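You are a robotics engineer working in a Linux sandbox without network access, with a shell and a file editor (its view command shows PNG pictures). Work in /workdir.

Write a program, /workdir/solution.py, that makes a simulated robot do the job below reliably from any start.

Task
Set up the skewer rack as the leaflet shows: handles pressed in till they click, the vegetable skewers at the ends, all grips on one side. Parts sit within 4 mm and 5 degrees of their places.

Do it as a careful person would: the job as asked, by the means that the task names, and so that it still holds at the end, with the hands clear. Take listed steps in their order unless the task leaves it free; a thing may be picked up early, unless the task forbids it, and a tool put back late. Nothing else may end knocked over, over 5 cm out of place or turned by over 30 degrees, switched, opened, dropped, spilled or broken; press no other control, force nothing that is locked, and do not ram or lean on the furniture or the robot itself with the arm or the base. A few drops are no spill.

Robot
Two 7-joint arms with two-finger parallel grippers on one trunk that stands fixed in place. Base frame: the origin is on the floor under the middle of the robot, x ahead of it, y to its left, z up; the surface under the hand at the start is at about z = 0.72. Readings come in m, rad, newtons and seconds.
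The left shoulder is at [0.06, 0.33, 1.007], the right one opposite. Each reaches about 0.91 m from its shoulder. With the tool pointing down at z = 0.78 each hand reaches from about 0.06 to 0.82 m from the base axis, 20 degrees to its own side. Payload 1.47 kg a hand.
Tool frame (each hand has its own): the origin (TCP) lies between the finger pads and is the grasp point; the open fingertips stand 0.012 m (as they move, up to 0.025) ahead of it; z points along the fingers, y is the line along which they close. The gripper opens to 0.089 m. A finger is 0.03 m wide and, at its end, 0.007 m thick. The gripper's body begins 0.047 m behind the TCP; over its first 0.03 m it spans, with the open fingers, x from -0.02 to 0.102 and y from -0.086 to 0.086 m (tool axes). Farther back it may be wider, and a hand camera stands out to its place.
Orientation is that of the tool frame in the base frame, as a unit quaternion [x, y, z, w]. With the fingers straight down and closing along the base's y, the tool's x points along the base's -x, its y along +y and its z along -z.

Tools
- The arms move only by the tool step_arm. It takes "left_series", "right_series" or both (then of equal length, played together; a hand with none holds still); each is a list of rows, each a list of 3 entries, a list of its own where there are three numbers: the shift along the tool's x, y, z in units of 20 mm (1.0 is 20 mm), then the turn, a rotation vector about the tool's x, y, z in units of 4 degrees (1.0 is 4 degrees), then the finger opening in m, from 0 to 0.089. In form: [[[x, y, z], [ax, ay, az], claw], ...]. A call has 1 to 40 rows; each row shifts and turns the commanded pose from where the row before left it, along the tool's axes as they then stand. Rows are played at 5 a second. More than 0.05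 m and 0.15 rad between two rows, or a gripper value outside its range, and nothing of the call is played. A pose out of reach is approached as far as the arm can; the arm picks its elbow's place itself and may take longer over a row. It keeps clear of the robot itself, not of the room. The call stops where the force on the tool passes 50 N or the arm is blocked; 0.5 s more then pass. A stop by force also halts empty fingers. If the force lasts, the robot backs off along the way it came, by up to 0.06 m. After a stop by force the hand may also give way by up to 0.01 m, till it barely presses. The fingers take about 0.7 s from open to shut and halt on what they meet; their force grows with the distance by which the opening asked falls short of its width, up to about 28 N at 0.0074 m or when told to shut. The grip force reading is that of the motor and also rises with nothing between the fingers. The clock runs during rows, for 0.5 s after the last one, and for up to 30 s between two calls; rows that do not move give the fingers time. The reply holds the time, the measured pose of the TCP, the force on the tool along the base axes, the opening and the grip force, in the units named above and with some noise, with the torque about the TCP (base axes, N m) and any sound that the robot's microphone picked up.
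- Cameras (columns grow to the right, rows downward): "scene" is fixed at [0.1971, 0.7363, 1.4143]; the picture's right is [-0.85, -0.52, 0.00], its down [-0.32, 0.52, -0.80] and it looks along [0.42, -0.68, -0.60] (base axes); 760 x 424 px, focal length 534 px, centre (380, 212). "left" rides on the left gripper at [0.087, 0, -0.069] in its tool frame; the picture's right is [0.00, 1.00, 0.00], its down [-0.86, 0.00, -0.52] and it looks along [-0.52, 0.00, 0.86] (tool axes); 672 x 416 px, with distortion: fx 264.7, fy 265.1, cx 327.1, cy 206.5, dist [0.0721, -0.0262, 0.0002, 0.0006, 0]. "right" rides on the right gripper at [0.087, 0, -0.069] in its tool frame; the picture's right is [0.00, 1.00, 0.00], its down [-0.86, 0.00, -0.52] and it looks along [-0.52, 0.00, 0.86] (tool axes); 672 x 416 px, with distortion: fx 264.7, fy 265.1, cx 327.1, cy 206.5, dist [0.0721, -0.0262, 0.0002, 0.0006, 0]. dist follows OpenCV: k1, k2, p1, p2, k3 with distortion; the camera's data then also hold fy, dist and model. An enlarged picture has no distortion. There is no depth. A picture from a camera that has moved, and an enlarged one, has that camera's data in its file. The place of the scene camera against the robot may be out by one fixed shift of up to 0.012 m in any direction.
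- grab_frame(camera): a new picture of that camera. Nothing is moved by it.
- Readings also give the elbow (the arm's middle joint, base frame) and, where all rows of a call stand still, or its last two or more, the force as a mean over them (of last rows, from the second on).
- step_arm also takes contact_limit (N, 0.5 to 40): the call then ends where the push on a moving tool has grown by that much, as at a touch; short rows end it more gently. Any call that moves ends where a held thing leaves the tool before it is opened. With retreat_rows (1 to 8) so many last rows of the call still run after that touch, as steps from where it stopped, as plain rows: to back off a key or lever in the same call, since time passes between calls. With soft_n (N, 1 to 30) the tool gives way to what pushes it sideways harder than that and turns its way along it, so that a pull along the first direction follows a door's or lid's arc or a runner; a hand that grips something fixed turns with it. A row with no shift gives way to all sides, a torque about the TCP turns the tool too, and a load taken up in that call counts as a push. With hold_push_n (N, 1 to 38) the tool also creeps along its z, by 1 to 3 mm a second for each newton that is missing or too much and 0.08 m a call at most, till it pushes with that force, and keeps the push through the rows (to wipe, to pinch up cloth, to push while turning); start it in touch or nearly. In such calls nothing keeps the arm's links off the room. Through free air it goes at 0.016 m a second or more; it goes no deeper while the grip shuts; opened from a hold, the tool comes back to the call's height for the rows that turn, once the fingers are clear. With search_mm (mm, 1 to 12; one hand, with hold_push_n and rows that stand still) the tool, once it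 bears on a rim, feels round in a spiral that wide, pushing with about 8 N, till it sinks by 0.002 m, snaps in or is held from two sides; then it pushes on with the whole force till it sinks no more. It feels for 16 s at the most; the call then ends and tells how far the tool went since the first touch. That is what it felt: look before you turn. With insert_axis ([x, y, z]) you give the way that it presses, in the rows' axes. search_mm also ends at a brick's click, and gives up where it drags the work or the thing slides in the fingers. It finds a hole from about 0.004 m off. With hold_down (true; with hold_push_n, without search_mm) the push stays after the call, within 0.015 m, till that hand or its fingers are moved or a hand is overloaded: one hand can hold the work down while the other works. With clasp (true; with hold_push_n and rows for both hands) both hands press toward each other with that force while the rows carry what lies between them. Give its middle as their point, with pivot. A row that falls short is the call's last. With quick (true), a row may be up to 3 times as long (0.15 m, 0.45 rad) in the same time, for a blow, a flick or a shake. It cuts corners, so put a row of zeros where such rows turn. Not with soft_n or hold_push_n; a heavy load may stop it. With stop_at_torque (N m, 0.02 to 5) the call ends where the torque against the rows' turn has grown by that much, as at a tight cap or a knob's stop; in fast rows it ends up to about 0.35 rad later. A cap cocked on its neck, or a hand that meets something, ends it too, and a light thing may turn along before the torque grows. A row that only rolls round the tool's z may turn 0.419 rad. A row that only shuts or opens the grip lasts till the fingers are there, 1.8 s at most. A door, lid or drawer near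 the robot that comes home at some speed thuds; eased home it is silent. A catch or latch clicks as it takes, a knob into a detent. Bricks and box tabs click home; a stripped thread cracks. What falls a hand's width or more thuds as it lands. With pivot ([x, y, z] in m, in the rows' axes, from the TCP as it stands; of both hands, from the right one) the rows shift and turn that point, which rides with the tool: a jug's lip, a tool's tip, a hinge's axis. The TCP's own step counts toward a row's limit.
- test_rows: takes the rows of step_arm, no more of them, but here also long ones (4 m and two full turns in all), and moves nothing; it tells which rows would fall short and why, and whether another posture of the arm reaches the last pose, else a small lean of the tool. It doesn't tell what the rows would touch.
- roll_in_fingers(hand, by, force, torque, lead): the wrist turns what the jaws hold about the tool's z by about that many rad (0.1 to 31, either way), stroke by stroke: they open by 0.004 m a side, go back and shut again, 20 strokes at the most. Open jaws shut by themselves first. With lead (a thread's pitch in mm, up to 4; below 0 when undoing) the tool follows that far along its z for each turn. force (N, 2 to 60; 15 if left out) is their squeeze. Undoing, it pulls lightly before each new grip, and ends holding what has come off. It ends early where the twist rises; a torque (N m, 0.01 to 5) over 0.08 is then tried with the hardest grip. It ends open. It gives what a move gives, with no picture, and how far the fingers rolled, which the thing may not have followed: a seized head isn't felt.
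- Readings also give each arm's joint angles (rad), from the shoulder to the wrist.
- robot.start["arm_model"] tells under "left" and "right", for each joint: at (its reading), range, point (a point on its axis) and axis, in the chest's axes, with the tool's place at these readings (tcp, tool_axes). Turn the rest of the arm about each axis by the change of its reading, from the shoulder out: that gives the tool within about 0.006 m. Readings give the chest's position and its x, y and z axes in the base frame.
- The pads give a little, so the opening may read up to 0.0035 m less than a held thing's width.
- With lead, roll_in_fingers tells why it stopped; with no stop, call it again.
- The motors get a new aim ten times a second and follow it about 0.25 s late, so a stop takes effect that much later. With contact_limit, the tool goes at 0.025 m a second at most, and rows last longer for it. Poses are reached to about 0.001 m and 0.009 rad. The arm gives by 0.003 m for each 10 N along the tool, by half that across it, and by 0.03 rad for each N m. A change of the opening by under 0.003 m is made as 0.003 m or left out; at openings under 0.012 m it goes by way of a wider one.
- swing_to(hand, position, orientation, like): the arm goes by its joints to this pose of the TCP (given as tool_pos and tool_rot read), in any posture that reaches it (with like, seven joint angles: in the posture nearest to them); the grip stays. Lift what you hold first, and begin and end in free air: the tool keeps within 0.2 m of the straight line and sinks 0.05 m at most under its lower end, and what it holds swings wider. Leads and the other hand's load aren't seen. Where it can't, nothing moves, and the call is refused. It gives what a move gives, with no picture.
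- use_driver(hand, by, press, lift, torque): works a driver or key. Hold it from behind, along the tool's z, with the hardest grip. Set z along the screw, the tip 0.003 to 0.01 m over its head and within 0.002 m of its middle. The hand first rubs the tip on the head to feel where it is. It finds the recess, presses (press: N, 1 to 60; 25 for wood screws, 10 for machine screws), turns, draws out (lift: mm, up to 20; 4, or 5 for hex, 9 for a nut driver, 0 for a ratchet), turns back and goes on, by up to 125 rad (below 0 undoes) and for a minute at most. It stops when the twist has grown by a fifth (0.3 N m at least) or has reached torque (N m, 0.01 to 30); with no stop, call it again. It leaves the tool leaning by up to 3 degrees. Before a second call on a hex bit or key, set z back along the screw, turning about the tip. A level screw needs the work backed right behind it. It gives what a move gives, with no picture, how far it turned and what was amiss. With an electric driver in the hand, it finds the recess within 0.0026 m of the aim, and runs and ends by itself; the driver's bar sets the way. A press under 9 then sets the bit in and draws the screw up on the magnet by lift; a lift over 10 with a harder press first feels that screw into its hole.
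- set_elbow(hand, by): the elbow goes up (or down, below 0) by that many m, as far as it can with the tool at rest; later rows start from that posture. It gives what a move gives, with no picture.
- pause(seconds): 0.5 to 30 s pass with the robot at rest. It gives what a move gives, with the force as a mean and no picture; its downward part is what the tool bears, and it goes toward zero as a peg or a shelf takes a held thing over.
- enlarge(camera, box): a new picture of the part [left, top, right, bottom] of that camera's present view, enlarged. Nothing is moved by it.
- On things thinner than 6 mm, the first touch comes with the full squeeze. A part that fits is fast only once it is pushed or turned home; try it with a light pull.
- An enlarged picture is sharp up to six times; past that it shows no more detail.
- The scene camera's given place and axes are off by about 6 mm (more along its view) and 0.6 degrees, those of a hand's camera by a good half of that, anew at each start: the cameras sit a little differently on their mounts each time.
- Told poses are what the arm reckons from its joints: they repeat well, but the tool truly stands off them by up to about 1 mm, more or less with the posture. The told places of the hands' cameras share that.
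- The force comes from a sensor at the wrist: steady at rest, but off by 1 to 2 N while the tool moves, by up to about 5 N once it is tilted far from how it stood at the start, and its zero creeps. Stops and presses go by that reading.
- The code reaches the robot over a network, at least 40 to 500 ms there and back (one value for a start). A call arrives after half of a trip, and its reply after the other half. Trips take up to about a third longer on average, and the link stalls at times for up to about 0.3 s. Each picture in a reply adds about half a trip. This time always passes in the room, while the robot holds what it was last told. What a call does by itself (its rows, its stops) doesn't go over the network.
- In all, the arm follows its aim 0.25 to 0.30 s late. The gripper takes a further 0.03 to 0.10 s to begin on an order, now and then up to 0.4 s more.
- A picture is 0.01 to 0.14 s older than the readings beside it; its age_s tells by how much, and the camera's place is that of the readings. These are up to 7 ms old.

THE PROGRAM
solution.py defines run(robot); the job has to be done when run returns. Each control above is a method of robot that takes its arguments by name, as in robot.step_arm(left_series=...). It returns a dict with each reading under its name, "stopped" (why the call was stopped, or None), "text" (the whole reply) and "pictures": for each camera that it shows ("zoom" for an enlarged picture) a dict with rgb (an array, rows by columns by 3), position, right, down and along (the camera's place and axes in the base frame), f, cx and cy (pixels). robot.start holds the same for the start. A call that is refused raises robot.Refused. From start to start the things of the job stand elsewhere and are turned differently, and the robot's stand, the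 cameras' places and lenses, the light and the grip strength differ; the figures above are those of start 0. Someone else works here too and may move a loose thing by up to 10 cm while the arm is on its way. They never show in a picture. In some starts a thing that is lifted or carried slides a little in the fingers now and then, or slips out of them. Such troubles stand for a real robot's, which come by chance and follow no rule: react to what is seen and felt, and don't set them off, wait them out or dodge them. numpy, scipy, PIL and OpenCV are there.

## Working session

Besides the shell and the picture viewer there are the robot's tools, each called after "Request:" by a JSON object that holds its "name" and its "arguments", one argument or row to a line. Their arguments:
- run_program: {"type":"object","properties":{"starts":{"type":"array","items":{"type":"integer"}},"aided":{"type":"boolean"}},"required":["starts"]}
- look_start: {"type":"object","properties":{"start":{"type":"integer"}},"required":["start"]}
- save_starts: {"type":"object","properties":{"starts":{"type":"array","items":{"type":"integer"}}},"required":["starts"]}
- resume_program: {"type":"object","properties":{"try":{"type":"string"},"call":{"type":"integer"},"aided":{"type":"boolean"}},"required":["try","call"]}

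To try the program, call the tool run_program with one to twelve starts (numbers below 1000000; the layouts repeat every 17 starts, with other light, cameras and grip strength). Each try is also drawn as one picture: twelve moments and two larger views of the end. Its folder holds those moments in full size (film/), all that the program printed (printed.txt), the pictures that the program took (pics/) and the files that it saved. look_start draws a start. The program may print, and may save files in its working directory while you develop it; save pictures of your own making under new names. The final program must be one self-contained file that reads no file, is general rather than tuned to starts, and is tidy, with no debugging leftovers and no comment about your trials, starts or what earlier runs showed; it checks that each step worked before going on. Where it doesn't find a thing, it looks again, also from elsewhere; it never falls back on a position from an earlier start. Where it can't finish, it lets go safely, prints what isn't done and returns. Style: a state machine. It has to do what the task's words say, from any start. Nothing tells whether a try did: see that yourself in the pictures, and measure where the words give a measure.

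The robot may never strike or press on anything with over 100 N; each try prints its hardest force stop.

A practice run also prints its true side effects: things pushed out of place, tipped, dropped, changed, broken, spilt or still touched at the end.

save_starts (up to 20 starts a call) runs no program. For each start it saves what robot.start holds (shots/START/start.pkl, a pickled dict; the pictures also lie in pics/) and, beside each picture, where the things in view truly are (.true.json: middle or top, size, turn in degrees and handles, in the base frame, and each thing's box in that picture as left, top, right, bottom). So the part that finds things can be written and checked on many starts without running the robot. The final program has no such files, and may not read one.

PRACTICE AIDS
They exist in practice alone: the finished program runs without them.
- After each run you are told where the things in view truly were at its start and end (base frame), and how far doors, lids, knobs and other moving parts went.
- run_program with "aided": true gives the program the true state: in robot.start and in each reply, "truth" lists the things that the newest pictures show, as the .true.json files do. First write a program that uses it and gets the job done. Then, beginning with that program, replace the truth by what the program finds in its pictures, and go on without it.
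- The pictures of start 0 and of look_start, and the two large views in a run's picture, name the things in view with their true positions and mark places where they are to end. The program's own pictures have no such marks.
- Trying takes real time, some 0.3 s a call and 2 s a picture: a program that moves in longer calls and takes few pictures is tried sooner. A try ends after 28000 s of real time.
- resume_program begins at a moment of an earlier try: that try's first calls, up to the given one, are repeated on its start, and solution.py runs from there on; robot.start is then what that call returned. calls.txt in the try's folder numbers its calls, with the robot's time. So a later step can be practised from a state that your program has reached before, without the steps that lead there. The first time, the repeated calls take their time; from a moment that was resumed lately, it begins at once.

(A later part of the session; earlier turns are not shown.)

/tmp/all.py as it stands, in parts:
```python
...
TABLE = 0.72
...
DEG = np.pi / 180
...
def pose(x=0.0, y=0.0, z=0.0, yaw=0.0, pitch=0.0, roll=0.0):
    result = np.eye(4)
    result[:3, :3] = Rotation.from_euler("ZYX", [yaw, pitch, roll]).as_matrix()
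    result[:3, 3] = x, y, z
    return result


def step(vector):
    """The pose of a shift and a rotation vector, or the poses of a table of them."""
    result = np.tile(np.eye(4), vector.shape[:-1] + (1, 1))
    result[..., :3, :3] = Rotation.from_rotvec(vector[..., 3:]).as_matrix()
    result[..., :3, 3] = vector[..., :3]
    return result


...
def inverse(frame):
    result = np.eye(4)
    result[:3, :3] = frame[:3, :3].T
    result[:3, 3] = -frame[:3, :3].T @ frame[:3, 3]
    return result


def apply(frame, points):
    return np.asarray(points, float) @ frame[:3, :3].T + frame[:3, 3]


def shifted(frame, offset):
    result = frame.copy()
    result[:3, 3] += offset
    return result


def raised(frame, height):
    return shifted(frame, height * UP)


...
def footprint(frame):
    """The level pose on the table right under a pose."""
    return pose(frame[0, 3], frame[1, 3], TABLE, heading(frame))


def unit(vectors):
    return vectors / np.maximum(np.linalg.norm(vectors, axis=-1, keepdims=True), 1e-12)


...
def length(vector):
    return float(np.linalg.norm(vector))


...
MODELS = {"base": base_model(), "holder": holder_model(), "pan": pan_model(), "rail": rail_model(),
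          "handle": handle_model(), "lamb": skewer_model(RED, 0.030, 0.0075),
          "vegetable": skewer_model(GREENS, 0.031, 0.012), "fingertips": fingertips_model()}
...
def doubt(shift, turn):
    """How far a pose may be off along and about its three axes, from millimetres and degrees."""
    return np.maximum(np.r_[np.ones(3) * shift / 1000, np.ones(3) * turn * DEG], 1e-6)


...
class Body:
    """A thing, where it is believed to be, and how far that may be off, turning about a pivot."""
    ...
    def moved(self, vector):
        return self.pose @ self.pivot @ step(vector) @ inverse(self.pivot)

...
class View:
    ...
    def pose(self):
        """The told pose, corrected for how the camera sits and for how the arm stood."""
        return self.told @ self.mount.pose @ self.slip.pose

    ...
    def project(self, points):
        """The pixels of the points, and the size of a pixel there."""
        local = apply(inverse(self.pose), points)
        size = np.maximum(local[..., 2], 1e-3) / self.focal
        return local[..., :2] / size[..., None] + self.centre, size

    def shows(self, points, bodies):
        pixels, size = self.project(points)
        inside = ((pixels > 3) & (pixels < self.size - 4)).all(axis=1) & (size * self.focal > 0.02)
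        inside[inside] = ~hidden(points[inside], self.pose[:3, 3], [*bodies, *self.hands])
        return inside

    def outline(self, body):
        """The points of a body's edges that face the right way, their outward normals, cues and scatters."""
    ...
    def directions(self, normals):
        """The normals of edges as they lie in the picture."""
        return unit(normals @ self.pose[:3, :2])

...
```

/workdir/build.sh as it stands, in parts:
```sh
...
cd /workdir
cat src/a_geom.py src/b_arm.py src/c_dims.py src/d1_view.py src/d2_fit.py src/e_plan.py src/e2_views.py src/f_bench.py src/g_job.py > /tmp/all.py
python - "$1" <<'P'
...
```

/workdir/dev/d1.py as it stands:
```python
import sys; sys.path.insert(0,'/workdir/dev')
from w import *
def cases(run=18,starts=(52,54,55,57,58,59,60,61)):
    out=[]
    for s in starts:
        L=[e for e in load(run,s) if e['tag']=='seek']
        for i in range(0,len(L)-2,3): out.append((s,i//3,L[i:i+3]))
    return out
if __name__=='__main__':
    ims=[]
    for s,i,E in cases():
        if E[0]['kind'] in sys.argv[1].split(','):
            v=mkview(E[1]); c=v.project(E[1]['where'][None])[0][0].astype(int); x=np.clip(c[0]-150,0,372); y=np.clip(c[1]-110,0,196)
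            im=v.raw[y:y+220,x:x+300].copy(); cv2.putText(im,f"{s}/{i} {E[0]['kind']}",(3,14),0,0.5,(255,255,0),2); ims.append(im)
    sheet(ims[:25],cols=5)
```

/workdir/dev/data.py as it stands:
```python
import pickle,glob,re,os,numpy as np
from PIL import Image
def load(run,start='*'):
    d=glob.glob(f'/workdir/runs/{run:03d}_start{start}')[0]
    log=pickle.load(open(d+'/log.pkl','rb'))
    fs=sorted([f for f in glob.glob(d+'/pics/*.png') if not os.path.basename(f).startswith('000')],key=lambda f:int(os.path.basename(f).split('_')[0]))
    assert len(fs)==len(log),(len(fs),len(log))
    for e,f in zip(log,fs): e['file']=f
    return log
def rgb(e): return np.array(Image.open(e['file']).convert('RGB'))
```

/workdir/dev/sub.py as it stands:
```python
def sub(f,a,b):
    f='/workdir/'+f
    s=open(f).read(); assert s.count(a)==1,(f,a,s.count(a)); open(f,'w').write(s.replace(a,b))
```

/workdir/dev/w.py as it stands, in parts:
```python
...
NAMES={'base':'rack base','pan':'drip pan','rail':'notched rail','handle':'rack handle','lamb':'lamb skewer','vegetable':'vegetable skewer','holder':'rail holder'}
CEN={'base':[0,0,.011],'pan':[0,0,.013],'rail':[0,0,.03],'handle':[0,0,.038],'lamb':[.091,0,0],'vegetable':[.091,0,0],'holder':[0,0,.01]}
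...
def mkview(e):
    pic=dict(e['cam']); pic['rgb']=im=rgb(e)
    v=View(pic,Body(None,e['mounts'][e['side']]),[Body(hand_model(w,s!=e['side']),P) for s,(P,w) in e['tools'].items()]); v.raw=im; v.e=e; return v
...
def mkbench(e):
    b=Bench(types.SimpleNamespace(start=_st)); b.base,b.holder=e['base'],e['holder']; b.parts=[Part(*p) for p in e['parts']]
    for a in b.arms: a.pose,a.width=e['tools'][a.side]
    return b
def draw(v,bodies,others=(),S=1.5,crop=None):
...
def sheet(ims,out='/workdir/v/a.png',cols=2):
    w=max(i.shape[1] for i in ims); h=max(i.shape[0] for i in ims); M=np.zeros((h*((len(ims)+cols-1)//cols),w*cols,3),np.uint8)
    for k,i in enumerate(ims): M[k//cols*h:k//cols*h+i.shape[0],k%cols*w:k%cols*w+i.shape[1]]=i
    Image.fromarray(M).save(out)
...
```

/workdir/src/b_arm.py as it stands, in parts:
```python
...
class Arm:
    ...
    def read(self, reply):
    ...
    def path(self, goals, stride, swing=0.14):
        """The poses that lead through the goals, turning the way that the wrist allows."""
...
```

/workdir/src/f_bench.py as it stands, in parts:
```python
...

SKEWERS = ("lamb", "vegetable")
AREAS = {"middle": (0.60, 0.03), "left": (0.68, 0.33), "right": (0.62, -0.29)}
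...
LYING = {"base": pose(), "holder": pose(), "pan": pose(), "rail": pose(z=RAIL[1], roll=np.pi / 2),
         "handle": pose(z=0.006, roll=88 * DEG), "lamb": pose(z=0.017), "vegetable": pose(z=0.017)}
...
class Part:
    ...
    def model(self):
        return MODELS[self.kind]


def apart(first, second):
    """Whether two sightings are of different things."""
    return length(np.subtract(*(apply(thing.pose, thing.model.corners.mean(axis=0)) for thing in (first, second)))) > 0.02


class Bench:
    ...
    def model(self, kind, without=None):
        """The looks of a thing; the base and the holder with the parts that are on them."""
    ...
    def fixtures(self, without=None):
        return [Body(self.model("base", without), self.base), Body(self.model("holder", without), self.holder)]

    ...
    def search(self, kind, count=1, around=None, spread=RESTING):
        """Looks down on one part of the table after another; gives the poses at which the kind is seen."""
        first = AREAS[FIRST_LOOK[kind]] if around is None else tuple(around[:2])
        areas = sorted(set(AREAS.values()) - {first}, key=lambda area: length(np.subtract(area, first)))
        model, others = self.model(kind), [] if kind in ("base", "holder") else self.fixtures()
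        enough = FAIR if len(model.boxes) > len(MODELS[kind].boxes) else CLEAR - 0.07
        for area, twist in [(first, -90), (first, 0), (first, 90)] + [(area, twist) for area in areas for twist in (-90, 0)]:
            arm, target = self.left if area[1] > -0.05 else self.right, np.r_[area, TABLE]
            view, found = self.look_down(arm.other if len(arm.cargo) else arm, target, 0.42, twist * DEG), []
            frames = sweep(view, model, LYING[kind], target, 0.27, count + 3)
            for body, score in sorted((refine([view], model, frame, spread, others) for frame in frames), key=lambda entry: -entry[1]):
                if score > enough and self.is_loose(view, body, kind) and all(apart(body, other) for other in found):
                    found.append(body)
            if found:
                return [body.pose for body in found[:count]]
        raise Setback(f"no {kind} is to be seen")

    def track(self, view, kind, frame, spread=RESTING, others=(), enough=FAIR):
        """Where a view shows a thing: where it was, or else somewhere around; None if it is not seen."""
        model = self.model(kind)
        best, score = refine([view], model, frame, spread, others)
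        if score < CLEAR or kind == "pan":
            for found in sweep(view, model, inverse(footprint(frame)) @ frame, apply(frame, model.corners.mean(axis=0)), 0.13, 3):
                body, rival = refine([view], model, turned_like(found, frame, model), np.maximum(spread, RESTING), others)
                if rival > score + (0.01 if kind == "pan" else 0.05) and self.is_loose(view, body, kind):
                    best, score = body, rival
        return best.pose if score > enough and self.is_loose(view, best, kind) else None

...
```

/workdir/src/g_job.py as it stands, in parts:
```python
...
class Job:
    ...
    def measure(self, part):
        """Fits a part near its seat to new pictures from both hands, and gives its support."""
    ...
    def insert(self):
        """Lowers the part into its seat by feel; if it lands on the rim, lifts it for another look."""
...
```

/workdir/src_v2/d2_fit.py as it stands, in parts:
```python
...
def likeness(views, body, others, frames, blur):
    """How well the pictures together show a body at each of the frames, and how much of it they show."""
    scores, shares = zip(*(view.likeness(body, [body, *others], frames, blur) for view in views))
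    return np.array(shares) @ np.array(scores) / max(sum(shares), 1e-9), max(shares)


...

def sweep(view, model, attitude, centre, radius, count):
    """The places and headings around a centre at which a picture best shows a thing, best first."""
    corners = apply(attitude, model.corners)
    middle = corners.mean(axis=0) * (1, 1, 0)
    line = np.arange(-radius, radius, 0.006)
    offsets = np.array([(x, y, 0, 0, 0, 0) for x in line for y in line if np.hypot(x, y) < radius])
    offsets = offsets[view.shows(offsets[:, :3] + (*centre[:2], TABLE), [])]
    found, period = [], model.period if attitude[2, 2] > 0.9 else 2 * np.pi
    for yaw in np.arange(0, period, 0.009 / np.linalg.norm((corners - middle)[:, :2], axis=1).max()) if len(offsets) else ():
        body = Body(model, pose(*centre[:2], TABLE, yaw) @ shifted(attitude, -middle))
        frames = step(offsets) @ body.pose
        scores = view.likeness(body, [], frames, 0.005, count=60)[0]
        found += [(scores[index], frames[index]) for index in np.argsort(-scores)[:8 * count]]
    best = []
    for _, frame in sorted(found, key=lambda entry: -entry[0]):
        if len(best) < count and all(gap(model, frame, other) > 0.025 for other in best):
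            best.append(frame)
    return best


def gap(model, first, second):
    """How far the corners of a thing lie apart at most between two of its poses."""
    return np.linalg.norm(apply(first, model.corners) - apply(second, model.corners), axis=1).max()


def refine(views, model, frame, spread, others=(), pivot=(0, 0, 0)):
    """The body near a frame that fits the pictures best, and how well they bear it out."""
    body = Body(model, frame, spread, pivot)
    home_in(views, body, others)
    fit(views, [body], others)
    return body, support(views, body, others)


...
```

View /workdir/v/a.png

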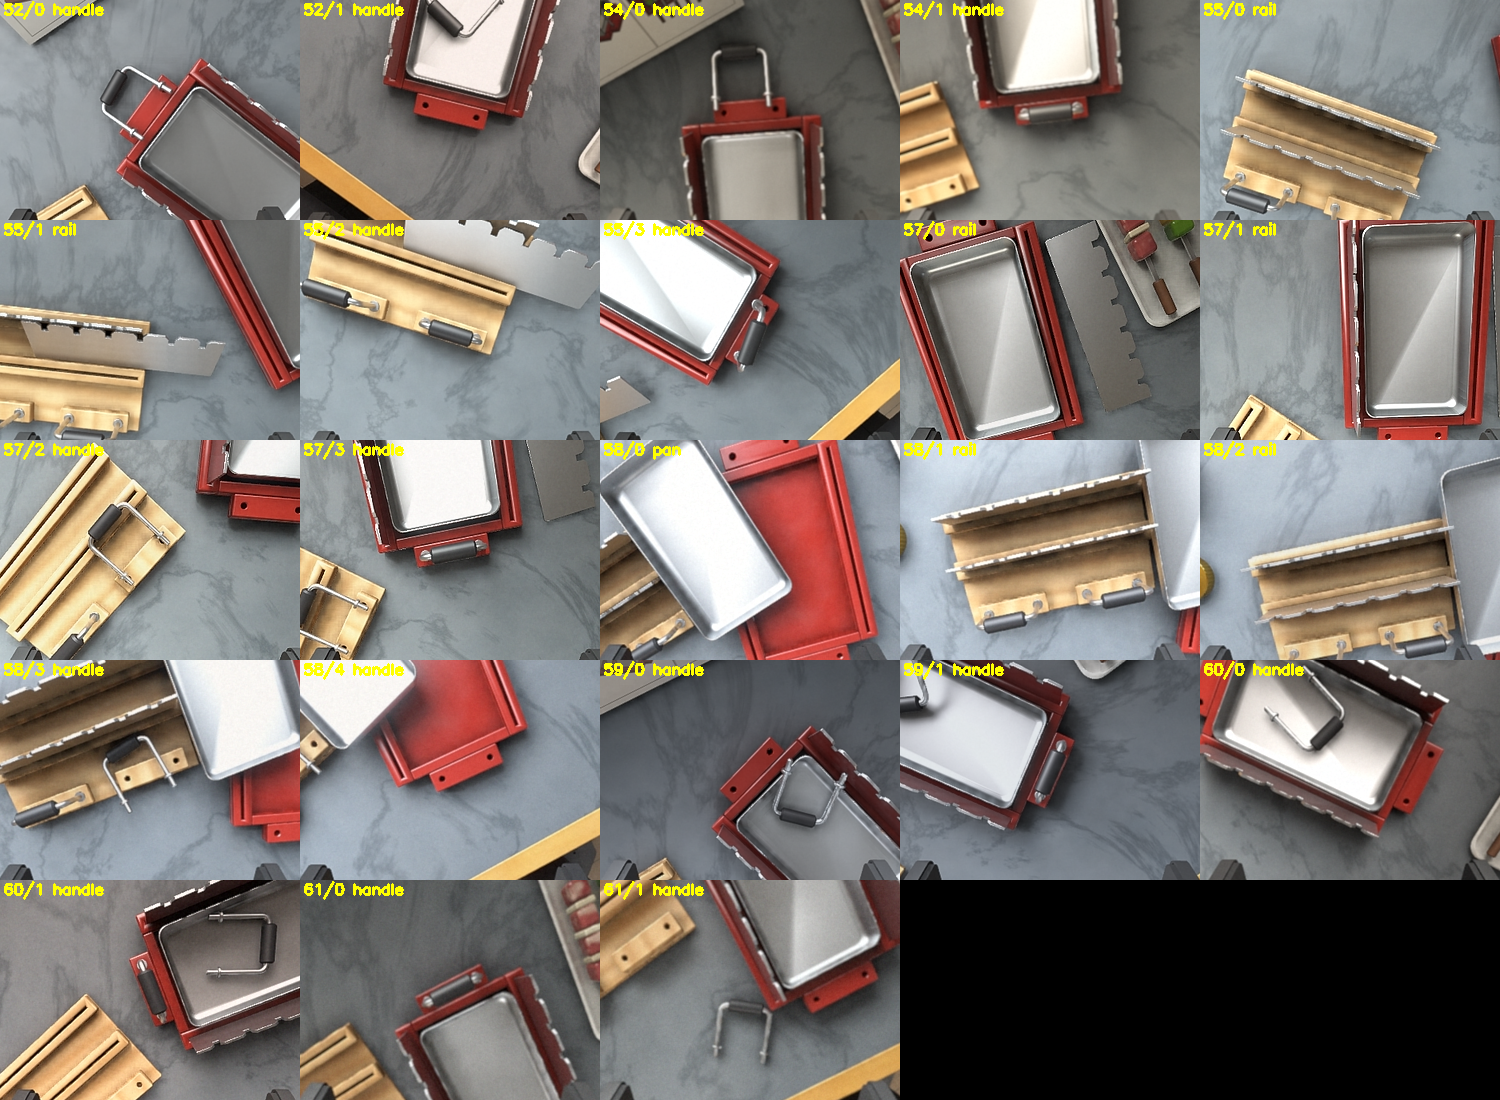

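```bash
cd /workdir; cat > /tmp/e1.py <<'E'
import sys; sys.path.insert(0,'/workdir/dev')
from sub import sub
s=open('/workdir/src/d2_fit.py').read()
a=s.index('def sweep('); b=s.index('def gap(')
s=s[:a]+'''def sweep(views, model, attitudes, centre, radius, count, heights=(0.0,)):
    """The poses around a centre at which the pictures best show a thing in one of the attitudes, best first."""
    line, found, best = np.arange(-radius, radius, 0.006), [], []
    offsets = np.array([(x, y, z, 0, 0, 0) for x in line for y in line for z in heights if np.hypot(x, y) < radius])
    shifts = step(offsets[np.any([view.shows(offsets[:, :3] + (*centre[:2], TABLE), []) for view in views], axis=0)])
    for attitude in attitudes if len(shifts) else ():
        corners = apply(attitude, model.corners)
        middle, period = corners.mean(axis=0) * (1, 1, 0), model.period if attitude[2, 2] > 0.99 else 2 * np.pi
        for yaw in np.arange(0, period, 0.009 / np.linalg.norm((corners - middle)[:, :2], axis=1).max()):
            body = Body(model, pose(*centre[:2], TABLE, yaw) @ shifted(attitude, -middle))
            frames = shifts @ body.pose
            scores = sum(view.likeness(body, [], frames, 0.005, count=60)[0] for view in views)
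            found += [(scores[index], frames[index].copy()) for index in np.argsort(-scores)[:8 * count]]
    for _, frame in sorted(found, key=lambda entry: -entry[0]):
        if len(best) < count and all(gap(model, frame, other) > 0.025 for other in best):
            best.append(frame)
    return best


'''+s[b:]
open('/workdir/src/d2_fit.py','w').write(s)
sub('src/f_bench.py',"sweep(view, model, LYING[kind], target","sweep([view], model, [LYING[kind]], target")
sub('src/f_bench.py',"sweep(view, model, inverse(footprint(frame)) @ frame, apply","sweep([view], model, [inverse(footprint(frame)) @ frame], apply")
E
python /tmp/e1.py
cat > dev/d2.py <<'E'
import sys,time; sys.path.insert(0,'/workdir/dev')
from w import *
from d1 import cases
from multiprocessing import Pool
FALLEN={'pan':((0,-12,12),(0,12,24)),'rail':((0,),(0,25,48,70,90,110)),'handle':((0,-25,25),(0,30,60,90,115)),'lamb':((0,-8,8,-16,16,-24,24),(0,))}
FALLEN['vegetable']=FALLEN['lamb']
def resting(model,pitch,roll):
    t=pose(pitch=pitch,roll=roll); return raised(t,-apply(t,model.corners)[:,2].min())
def job(c):
    s,i,E=c; V=[mkview(e) for e in E]; e=E[0]; b=mkbench(e); kind=e['kind']; model=MODELS[kind]; t0=time.time()
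    me=min((p for p in b.parts if p.kind==kind and p.seat is None),key=lambda p:length(p.pose-e['origin'])); b.parts.remove(me)
    others=b.fixtures()
    att=[resting(model,p*DEG,r*DEG) for p,r in itertools.product(*FALLEN[kind])]
    F=sweep(V,model,att,e['where'],0.15,12,np.arange(0,0.08 if kind in SKEWERS else 0.04,0.012)); t1=time.time()
    R=[]
    for j,f in enumerate([e['origin'],e['base']@e['seat']]+F):
        body,sc=refine(V,model,f,doubt(5,(8,8,5)),others,model.corners.mean(axis=0))
        known=any(not apart(body,Body(p.model,p.pose if p.seat is None else b.base@p.seat)) for p in b.parts if p.kind==kind or (kind in SKEWERS and p.kind in SKEWERS))
        R.append((sc,j,body.pose,known))
    return s,i,R,t1-t0,time.time()-t1
def report(c,r):
    s,i,R,t1,t2=r; E=c[2]; kind=E[0]['kind']; tr=sum((e['truth'] for e in E),[]); o=[]
    for sc,j,P,known in sorted([x for x in R if not x[3]],key=lambda x:-x[0])[:3]:
        t=min((t for t in tr if NAMES[kind] in t['name']),key=lambda t:length(apply(P,CEN[kind])-t['centre']),default=None)
        o.append('%.2f#%d '%(sc,j)+('d%.0f t%.0f/%d'%(1e3*length(apply(P,CEN[kind])-t['centre']),np.degrees(np.arccos(min(1,P[2,2]))),t['tilt']) if t else '-'))
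    print(s,i,kind[:4],' | '.join(o),'%.0f+%.0fs'%(t1,t2),flush=True)
if __name__=='__main__':
    C=[c for c in cases() if c[2][0]['kind'] in sys.argv[1].split(',')]; out={}
    for c,r in zip(C,Pool(2).imap(job,C)): report(c,r); out[r[:2]]=r[2]
    pickle.dump(out,open('/tmp/d2_%s.pkl'%sys.argv[1][:3],'wb'))
E
timeout 570 python dev/d2.py pan,rail,handle
```

```text
52 0 hand 0.60#3 d15 t88/118 | 0.56#8 d15 t88/118 | 0.55#2 d13 t106/118 22+1s
52 1 hand 0.64#2 d1 t88/88 | 0.63#6 d1 t88/88 | 0.61#9 d1 t84/88 22+1s
54 0 hand 0.60#2 d11 t94/107 | 0.58#9 d15 t90/107 | 0.57#6 d10 t97/107 25+2s
54 1 hand 0.49#8 d46 t88/0 | 0.47#1 d2 t0/0 | 0.46#3 d34 t92/0 22+1s
55 0 rail 0.61#0 d2 t1/0 | 0.47#4 d12 t15/0 | 0.44#13 d34 t2/0 37+2s
55 1 rail 0.75#12 d50 t19/5 | 0.63#0 d52 t18/5 | 0.63#3 d58 t19/47 38+1s
55 2 hand 0.65#0 d1 t1/0 | 0.64#3 d1 t1/0 | 0.51#9 d10 t20/0 24+1s
55 3 hand 0.50#3 d3 t14/10 | 0.48#1 d6 t8/10 | 0.42#13 d37 t86/10 23+2s
57 0 rail 0.62#4 d1 t88/90 | 0.46#1 d65 t11/90 | 0.42#5 d93 t13/90 39+2s
57 1 rail 0.59#0 d254 t15/4 | 0.52#2 d1 t4/4 | 0.51#8 d1 t4/4 39+1s
57 2 hand 0.62#10 d7 t60/88 | 0.52#7 d156 t91/88 | 0.46#8 d14 t92/88 24+1s
57 3 hand 0.59#1 d3 t6/0 | 0.58#9 d3 t6/0 | 0.52#6 d44 t89/0 24+2s
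58 0 pan 0.85#5 d1 t2/1 | 0.85#12 d1 t2/1 | 0.85#6 d1 t1/1 94+2s
58 1 rail 0.59#7 d10 t8/4 | 0.58#0 d2 t2/4 | 0.56#3 d6 t4/4 40+2s
58 2 rail 0.64#6 d13 t2/0 | 0.62#0 d10 t2/0 | 0.58#3 d3 t2/0 39+2s
58 3 hand 0.55#8 d16 t99/101 | 0.54#4 d9 t111/101 | 0.52#2 d10 t88/101 26+1s
58 4 hand 0.45#7 d248 t92/87 | 0.44#4 d229 t95/87 | 0.44#2 d227 t88/87 23+1s
59 0 hand 0.63#2 d2 t114/113 | 0.63#7 d15 t73/113 | 0.58#3 d10 t95/113 23+1s
59 1 hand 0.51#1 d3 t6/0 | 0.47#12 d151 t96/0 | 0.46#9 d156 t102/0 22+1s
60 0 hand 0.62#10 d4 t83/88 | 0.58#4 d5 t86/88 | 0.57#3 d15 t118/88 23+1s
60 1 hand 0.67#6 d1 t1/0 | 0.67#1 d1 t1/0 | 0.60#3 d1 t89/88 23+1s
61 0 hand 0.58#1 d1 t0/0 | 0.44#3 d149 t111/0 | 0.42#4 d111 t103/0 23+1s
61 1 hand 0.53#4 d11 t92/88 | 0.52#3 d13 t117/88 | 0.51#2 d10 t89/88 22+1s
```

```bash
cd /workdir; cat > dev/d3.py <<'E'
import sys,time; sys.path.insert(0,'/workdir/dev')
from w import *
from d1 import cases
from d2 import report
from multiprocessing import Pool
def polish(V,model,R,others,spread):
    rnd=np.random.default_rng(0); mid=model.corners.mean(axis=0)
    for _ in range(3):
        R.sort(key=lambda r:-r[0]); top=[]
        for r in R:
            if len(top)<3 and not r[3] and all(gap(model,r[2],t[2])>0.02 for t in top): top.append(r)
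        for sc,j,P,_ in top:
            for k in range(10):
                piv=model.edges[rnd.integers(len(model.edges)),:3]
                f=Body(model,P,pivot=piv).moved(rnd.normal(size=6)*spread*(k>0))
                body,s=refine(V,model,f,doubt(4,(7,7,4)),others,mid); R.append((s,j,body.pose,False))
    return R
def job(c):
    s,i,E=c; V=[mkview(e) for e in E]; e=E[0]; b=mkbench(e); kind=e['kind']; model=MODELS[kind]; t0=time.time()
    me=min((p for p in b.parts if p.kind==kind and p.seat is None),key=lambda p:length(p.pose-e['origin'])); b.parts.remove(me)
    R=polish(V,model,OLD[s,i],b.fixtures(),doubt(2,(20,10,4)) if kind not in SKEWERS else doubt((12,2,4),(0,6,2)))
    R=[(sc,j,P,any(not apart(Body(model,P),Body(p.model,p.pose if p.seat is None else b.base@p.seat)) for p in b.parts if p.kind==kind or (kind in SKEWERS and p.kind in SKEWERS))) for sc,j,P,_ in R]
    return s,i,R,0,time.time()-t0
OLD=pickle.load(open('/tmp/d2_%s.pkl'%sys.argv[1][:3],'rb'))
if __name__=='__main__':
    C=[c for c in cases() if c[2][0]['kind'] in sys.argv[1].split(',')]; out={}; ims=[]
    for c,r in zip(C,Pool(2).imap(job,C)):
        report(c,r); out[r[:2]]=r[2]
    pickle.dump(out,open('/tmp/d3_%s.pkl'%sys.argv[1][:3],'wb'))
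E
timeout 570 python dev/d3.py pan,rail,handle | cut -c1-62
```

```text
52 0 hand 0.60#3 d18 t80/118 | 0.60#3 d15 t88/118 | 0.60#3 d19
52 1 hand 0.69#2 d11 t67/88 | 0.68#10 d17 t59/88 | 0.66#10 d7 
54 0 hand 0.60#2 d11 t94/107 | 0.60#2 d10 t84/107 | 0.59#2 d9 
54 1 hand 0.53#8 d50 t71/0 | 0.52#8 d50 t77/0 | 0.52#8 d54 t90
55 0 rail 0.66#4 d27 t30/0 | 0.66#4 d12 t22/0 | 0.65#4 d11 t21
55 1 rail 0.80#0 d50 t23/5 | 0.79#0 d50 t27/5 | 0.79#0 d56 t37
55 2 hand 0.65#9 d1 t1/0 | 0.65#9 d1 t1/0 | 0.65#9 d1 t1/0 0+6
55 3 hand 0.67#9 d77 t90/10 | 0.65#9 d76 t90/10 | 0.63#9 d81 t
57 0 rail 0.78#1 d74 t11/90 | 0.63#4 d1 t86/90 | 0.62#4 d1 t88
57 1 rail 0.89#0 d260 t45/4 | 0.88#0 d261 t47/4 | 0.88#0 d262 
57 2 hand 0.63#10 d7 t64/88 | 0.62#10 d7 t59/88 | 0.62#10 d11 
57 3 hand 0.59#1 d3 t6/0 | 0.59#1 d3 t6/0 | 0.59#9 d3 t6/0 0+6
58 0 pan 0.85#5 d1 t2/1 | 0.85#12 d1 t2/1 | 0.85#5 d1 t1/1 0+1
58 1 rail 0.61#7 d7 t4/4 | 0.61#13 d17 t7/4 | 0.60#13 d9 t4/4 
58 2 rail 0.70#3 d28 t8/0 | 0.66#6 d13 t2/0 | 0.66#0 d12 t3/0 
58 3 hand 0.62#8 d22 t81/101 | 0.62#8 d22 t86/101 | 0.62#8 d22
58 4 hand 0.69#7 d256 t68/87 | 0.62#2 d234 t65/87 | 0.61#7 d25
59 0 hand 0.69#9 d27 t58/113 | 0.69#9 d25 t64/113 | 0.68#7 d21
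59 1 hand 0.55#1 d3 t5/0 | 0.54#1 d3 t5/0 | 0.53#1 d3 t6/0 0+7
60 0 hand 0.78#3 d19 t57/88 | 0.76#3 d19 t55/88 | 0.75#3 d17 t
60 1 hand 0.69#3 d21 t46/88 | 0.69#3 d30 t28/88 | 0.68#6 d1 t1
61 0 hand 0.58#1 d1 t0/0 | 0.58#1 d1 t0/0 | 0.58#1 d2 t1/0 0+6
61 1 hand 0.59#3 d2 t89/88 | 0.59#3 d2 t91/88 | 0.59#3 d2 t89/
```

```bash
cd /workdir; cat > /tmp/e1.py <<'E'
s=open('/workdir/dev/d3.py').read()
s=s.replace("def polish(",'''def sunk(body,others):
    points=apply(body.pose,body.model.edges[:,:3]); inside=points[:,2]<TABLE-0.002
    for other in others:
        local=apply(inverse(other.pose),points)[:,None]
        inside|=((local>other.model.boxes[:,0]+0.001)&(local<other.model.boxes[:,1]-0.001)).all(axis=2).any(axis=1)
    return inside.mean()
def credit(V,body,others):
    sc,sh=np.array([(r[0][0],r[1]) for r in (v.likeness(body,[body,*others],body.pose[None],0.0005) for v in V)]).T
    return np.mean(sh*sc+(1-sh)*0.25)-0.5*sunk(body,others)
def polish(''')
s=s.replace("    for _ in range(3):\n","    R=[(credit(V,Body(model,r[2]),others),*r[1:]) for r in R]\n    for _ in range(3):\n")
s=s.replace("R.append((s,j","R.append((credit(V,body,others),j")
open('/workdir/dev/d3.py','w').write(s)
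s=open('/workdir/dev/d2.py').read()
s=s.replace("    for sc,j,P,known in sorted([x for x in R if not x[3]],key=lambda x:-x[0])[:3]:\n","    top=[]\n    for x in sorted([x for x in R if not x[3]],key=lambda x:-x[0]):\n        if all(gap(MODELS[kind],x[2],t[2])>0.012 and gap(MODELS[kind],x[2]@pose(yaw=np.pi),t[2])>0.012 for t in top): top.append(x)\n    for sc,j,P,known in top[:3]:\n")
open('/workdir/dev/d2.py','w').write(s)
E
python /tmp/e1.py; timeout 570 python dev/d3.py pan,rail,handle | cut -c1-82
```

```text
52 0 hand 0.55#2 d14 t103/118 | 0.52#2 d9 t111/118 | 0.51#11 d11 t135/118 0+7s
52 1 hand 0.63#2 d2 t87/88 | 0.56#12 d5 t96/88 | 0.56#3 d8 t109/88 0+7s
54 0 hand 0.54#3 d2 t119/107 | 0.51#3 d8 t126/107 | 0.50#3 d6 t114/107 0+8s
54 1 hand 0.44#10 d31 t115/0 | 0.44#10 d29 t124/0 | 0.42#10 d25 t117/0 0+7s
55 0 rail 0.50#0 d1 t1/0 | 0.46#10 d51 t3/0 | 0.45#10 d52 t13/0 0+9s
55 1 rail 0.53#10 d54 t19/5 | 0.52#10 d61 t12/47 | 0.52#9 d42 t1/47 0+8s
55 2 hand 0.54#0 d1 t1/0 | 0.44#0 d10 t19/0 | 0.41#2 d20 t36/0 0+7s
55 3 hand 0.53#3 d1 t10/10 | 0.44#1 d6 t8/10 | 0.43#3 d6 t17/10 0+7s
57 0 rail 0.62#4 d2 t91/90 | 0.51#4 d8 t106/90 | 0.41#5 d102 t31/90 0+8s
57 1 rail 0.40#1 d1 t4/4 | 0.40#1 d10 t22/4 | 0.39#0 d252 t37/4 0+8s
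57 2 hand 0.49#8 d18 t95/88 | 0.46#12 d24 t109/88 | 0.46#12 d33 t134/88 0+8s
57 3 hand 0.49#1 d3 t6/0 | 0.43#5 d21 t115/0 | 0.43#5 d18 t125/0 0+7s
58 0 pan 0.85#5 d1 t2/1 | 0.76#5 d5 t5/1 | 0.74#3 d7 t2/1 0+11s
58 1 rail 0.54#13 d16 t6/4 | 0.52#0 d6 t6/4 | 0.51#13 d15 t10/4 0+7s
58 2 rail 0.59#3 d6 t11/0 | 0.52#3 d10 t11/0 | 0.51#0 d8 t12/0 0+8s
58 3 hand 0.53#2 d7 t103/101 | 0.51#7 d6 t121/101 | 0.51#12 d7 t107/101 0+7s
58 4 hand 0.42#9 d235 t124/87 | 0.42#9 d235 t117/87 | 0.42#3 d237 t132/87 0+7s
59 0 hand 0.62#2 d1 t113/113 | 0.57#3 d6 t102/113 | 0.55#6 d4 t122/113 0+8s
59 1 hand 0.49#1 d3 t5/0 | 0.45#12 d151 t96/0 | 0.45#9 d156 t97/0 0+7s
60 0 hand 0.59#3 d21 t129/88 | 0.57#3 d14 t120/88 | 0.56#10 d1 t87/88 0+8s
60 1 hand 0.61#6 d1 t1/0 | 0.60#2 d1 t89/88 | 0.56#3 d7 t100/88 0+7s
61 0 hand 0.50#1 d1 t1/0 | 0.45#9 d146 t112/0 | 0.44#9 d143 t103/0 0+8s
61 1 hand 0.58#3 d2 t89/88 | 0.53#2 d11 t107/88 | 0.53#2 d12 t93/88 0+8s
```

```bash
cd /workdir; cat > dev/d4.py <<'E'
import sys; sys.path.insert(0,'/workdir/dev')
from w import *
from d1 import cases
R=pickle.load(open(sys.argv[1],'rb')); want=[tuple(map(int,a.split('/'))) for a in sys.argv[2:]]; ims=[]
for s,i,E in cases():
    if (s,i) in want:
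        V=[mkview(e) for e in E]; P=max((r for r in R[s,i] if not r[3]),key=lambda r:r[0])[2]; b=Body(MODELS[E[0]['kind']],P)
        print(s,i,[(unit(v.pose[:3,3]-P[:3,3])*100).round().tolist() for v in V])
        for v in V:
            S=2.5 if E[0]['kind']=='handle' else 1.3; im=draw(v,[b],S=S); c=(v.project(b.corners().mean(0)[None])[0][0]*S).astype(int); im=np.pad(im,((150,150),(150,150),(0,0)))
            ims.append(im[max(c[1],0)+25:max(c[1],0)+275,max(c[0],0)+25:max(c[0],0)+275])
sheet(ims,cols=6)
E
python dev/d4.py /tmp/d3_pan.pkl 60/0 52/0 57/2 55/1 54/1 58/2
```

```text
52 0 [[-23.0, -22.0, 95.0], [10.0, 3.0, 99.0], [13.0, 43.0, 89.0]]
54 1 [[-33.0, -29.0, 90.0], [2.0, -8.0, 100.0], [8.0, 36.0, 93.0]]
55 1 [[-17.0, -53.0, 83.0], [7.0, -28.0, 96.0], [0.0, 10.0, 99.0]]
57 2 [[-14.0, -32.0, 94.0], [10.0, 3.0, 99.0], [1.0, 41.0, 91.0]]
58 2 [[5.0, -31.0, 95.0], [21.0, 0.0, 98.0], [9.0, 36.0, 93.0]]
60 0 [[-43.0, -4.0, 90.0], [-11.0, -31.0, 95.0], [-8.0, -63.0, 77.0]]
```

View /workdir/v/a.png

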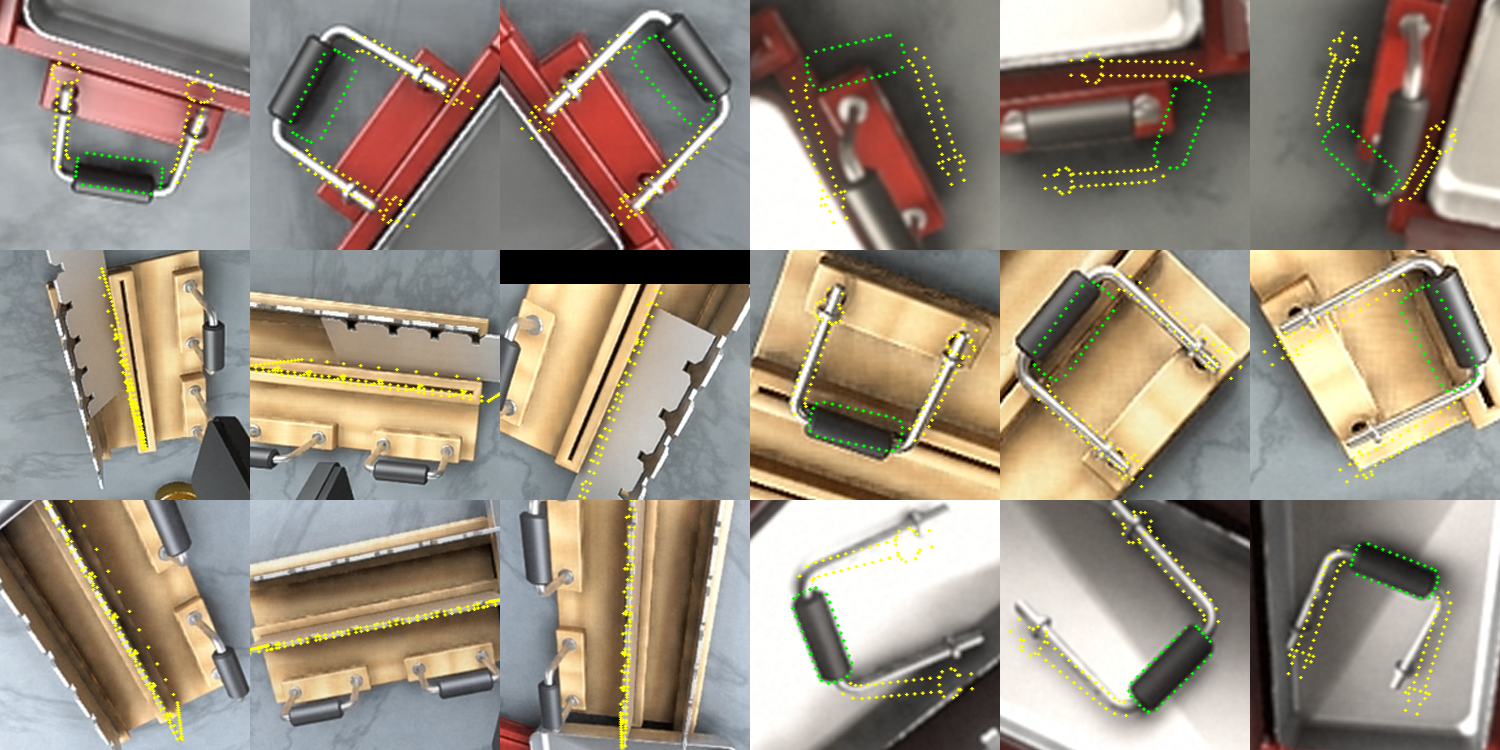

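```bash
cd /workdir; cat > /tmp/e1.py <<'E'
s=open('/workdir/dev/d3.py').read()
a=s.index('def credit'); b=s.index('def polish')
s=s[:a]+'''def credit(V,body,others):
    out=[]
    for v in V:
        total=len(v.outline(body)[0]); P,N,d,clear,noise=v.measure(body,[body,*others],0.003)
        if not len(P): out.append(0.2); continue
        dirs=v.directions(N)@(1,1j); w=1/(np.sum(np.outer(dirs,dirs.conj()).real**8,axis=1)+0.1*len(P)); w/=w.sum()
        sh=len(P)/total; out.append(sh*np.sum(w*clear*np.exp(-0.5*(d/(1.2*noise))**2))+(1-sh)*0.2)
    sc,sh=np.array([(r[0][0],r[1]) for r in (v.likeness(body,[body,*others],body.pose[None],0.0005) for v in V)]).T
    return 0.6*np.mean(out)+0.4*np.mean(sh*sc+(1-sh)*0.25)-0.5*sunk(body,others)
'''+s[b:]
open('/workdir/dev/d3.py','w').write(s)
E
python /tmp/e1.py; timeout 570 python dev/d3.py pan,rail,handle | cut -c1-76
```

```text
52 0 hand 0.45#6 d9 t122/118 | 0.45#6 d11 t134/118 | 0.45#9 d15 t107/118 0+1
52 1 hand 0.66#6 d1 t88/88 | 0.55#3 d7 t102/88 | 0.53#12 d5 t93/88 0+9s
54 0 hand 0.48#3 d6 t110/107 | 0.44#3 d6 t122/107 | 0.41#13 d5 t115/107 0+9s
54 1 hand 0.44#1 d2 t3/0 | 0.33#4 d20 t6/0 | 0.32#7 d22 t118/0 0+9s
55 0 rail 0.54#0 d1 t1/0 | 0.51#0 d6 t11/0 | 0.48#13 d29 t14/0 0+10s
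55 1 rail 0.49#5 d32 t4/5 | 0.49#8 d34 t12/5 | 0.47#8 d34 t8/5 0+9s
55 2 hand 0.60#0 d1 t1/0 | 0.43#0 d10 t18/0 | 0.40#3 d5 t10/0 0+8s
55 3 hand 0.59#3 d0 t10/10 | 0.46#3 d6 t18/10 | 0.44#3 d6 t8/10 0+8s
57 0 rail 0.75#4 d1 t88/90 | 0.56#4 d8 t106/90 | 0.51#4 d5 t76/90 0+10s
57 1 rail 0.53#8 d1 t5/4 | 0.49#8 d10 t22/4 | 0.41#8 d6 t9/4 0+10s
57 2 hand 0.44#11 d13 t84/88 | 0.44#11 d8 t91/88 | 0.44#11 d19 t98/88 0+9s
57 3 hand 0.47#1 d3 t6/0 | 0.39#1 d13 t13/0 | 0.37#8 d25 t2/0 0+8s
58 0 pan 0.77#11 d1 t1/1 | 0.66#11 d5 t5/1 | 0.62#11 d11 t9/1 0+15s
58 1 rail 0.56#7 d2 t2/4 | 0.49#7 d9 t10/4 | 0.48#13 d25 t3/4 0+10s
58 2 rail 0.56#3 d6 t11/0 | 0.51#0 d10 t4/0 | 0.49#3 d9 t12/0 0+10s
58 3 hand 0.45#7 d4 t105/101 | 0.42#7 d14 t137/101 | 0.42#12 d9 t88/101 0+9s
58 4 hand 0.35#9 d235 t122/87 | 0.33#9 d234 t123/87 | 0.33#9 d232 t110/87 0+
59 0 hand 0.67#3 d1 t113/113 | 0.58#3 d6 t102/113 | 0.55#6 d4 t120/113 0+10s
59 1 hand 0.50#1 d4 t6/0 | 0.40#1 d13 t12/0 | 0.40#1 d8 t16/0 0+9s
60 0 hand 0.56#10 d1 t89/88 | 0.52#2 d11 t110/88 | 0.51#2 d19 t126/88 0+10s
60 1 hand 0.67#3 d1 t88/88 | 0.66#1 d1 t1/0 | 0.58#2 d7 t100/88 0+9s
61 0 hand 0.51#1 d1 t1/0 | 0.38#1 d13 t26/0 | 0.34#2 d153 t103/0 0+9s
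61 1 hand 0.63#3 d2 t89/88 | 0.47#2 d16 t88/88 | 0.44#4 d9 t108/88 0+9s
```

```bash
cd /workdir; (python dev/d2.py lamb,vegetable > /tmp/d2l.txt; python dev/d3.py lamb,vegetable > /tmp/d3l.txt) & sleep 575; cat /tmp/d2l.txt | wc -l
```

```text
12
```

```bash
cd /workdir; for i in $(seq 57); do pgrep -f "dev/d[23].py" >/dev/null || break; sleep 10; done; head -3 /tmp/d2l.txt; cut -c1-56 /tmp/d3l.txt
```

```text
52 2 lamb 0.60#4 d3 t0/0 | 0.47#11 d13 t10/0 | 0.35#13 d28 t2/0 89+1s
52 3 lamb 0.65#7 d3 t2/0 | 0.62#5 d3 t2/0 | 0.49#10 d17 t9/0 90+2s
52 4 lamb 0.73#3 d2 t5/175 | 0.68#12 d2 t1/0 | 0.63#11 d2 t0/0 92+2scut: /tmp/d3l.txt: No such file or directory
```

```bash
cd /workdir; for i in $(seq 57); do pgrep -f "dev/d[23].py" >/dev/null || break; sleep 10; done; wc -l /tmp/d2l.txt; cut -c1-56 /tmp/d3l.txt
```

```text
34 /tmp/d2l.txt
52 2 lamb 0.62#4 d3 t2/0 | 0.47#11 d9 t8/0 | 0.46#13 d28
52 3 lamb 0.63#7 d3 t2/0 | 0.62#5 d3 t4/0 | 0.50#10 d12 
52 4 lamb 0.67#3 d1 t4/175 | 0.62#4 d1 t1/0 | 0.61#11 d2
52 5 lamb 0.68#0 d2 t8/175 | 0.62#13 d2 t2/0 | 0.61#10 d
52 6 vege 0.62#12 d3 t6/0 | 0.54#5 d31 t1/0 | 0.53#10 d6
52 7 vege 0.66#2 d2 t4/0 | 0.53#12 d135 t6/0 | 0.48#8 d2
54 2 lamb 0.65#4 d1 t4/4 | 0.58#9 d7 t3/4 | 0.56#8 d8 t1
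54 3 lamb 0.62#4 d2 t5/0 | 0.56#6 d40 t1/0 | 0.56#10 d40
54 4 lamb 0.66#3 d2 t1/0 | 0.61#0 d2 t4/0 | 0.59#5 d3 t3
54 5 lamb 0.71#2 d2 t2/90 | 0.58#3 d1 t12/14 | 0.54#6 d2
54 6 vege 0.53#4 d35 t10/14 | 0.53#11 d3 t3/14 | 0.53#3 
55 4 lamb 0.66#0 d3 t1/0 | 0.62#13 d7 t5/0 | 0.56#11 d41
55 5 lamb 0.63#8 d2 t1/0 | 0.62#2 d1 t6/90 | 0.48#13 d27
57 4 lamb 0.74#2 d0 t15/160 | 0.68#10 d6 t3/160 | 0.53#9
57 5 lamb 0.68#2 d2 t2/136 | 0.67#6 d3 t9/170 | 0.64#8 d
58 5 lamb 0.56#9 d1 t6/0 | 0.53#7 d8 t6/0 | 0.49#9 d4 t5
58 6 lamb 0.62#2 d1 t9/0 | 0.56#4 d14 t8/0 | 0.54#4 d20 
59 2 lamb 0.64#2 d2 t14/93 | 0.57#8 d7 t11/93 | 0.56#6 d
59 3 lamb 0.66#2 d2 t5/180 | 0.59#10 d1 t27/37 | 0.55#7 
59 4 lamb 0.64#3 d2 t5/180 | 0.62#7 d2 t9/10 | 0.59#4 d2
59 5 lamb 0.69#2 d1 t2/0 | 0.59#4 d35 t3/0 | 0.59#3 d127
59 6 vege 0.64#2 d2 t6/10 | 0.55#10 d8 t1/10 | 0.52#8 d1
60 2 lamb 0.52#5 d3 t15/89 | 0.50#4 d3 t11/89 | 0.44#10 
60 3 lamb 0.61#9 d1 t12/20 | 0.58#8 d4 t3/20 | 0.48#9 d1
60 4 lamb 0.66#8 d1 t14/59 | 0.63#3 d2 t3/90 | 0.60#5 d1
60 5 lamb 0.66#11 d1 t15/15 | 0.63#6 d2 t19/60 | 0.62#3 
```

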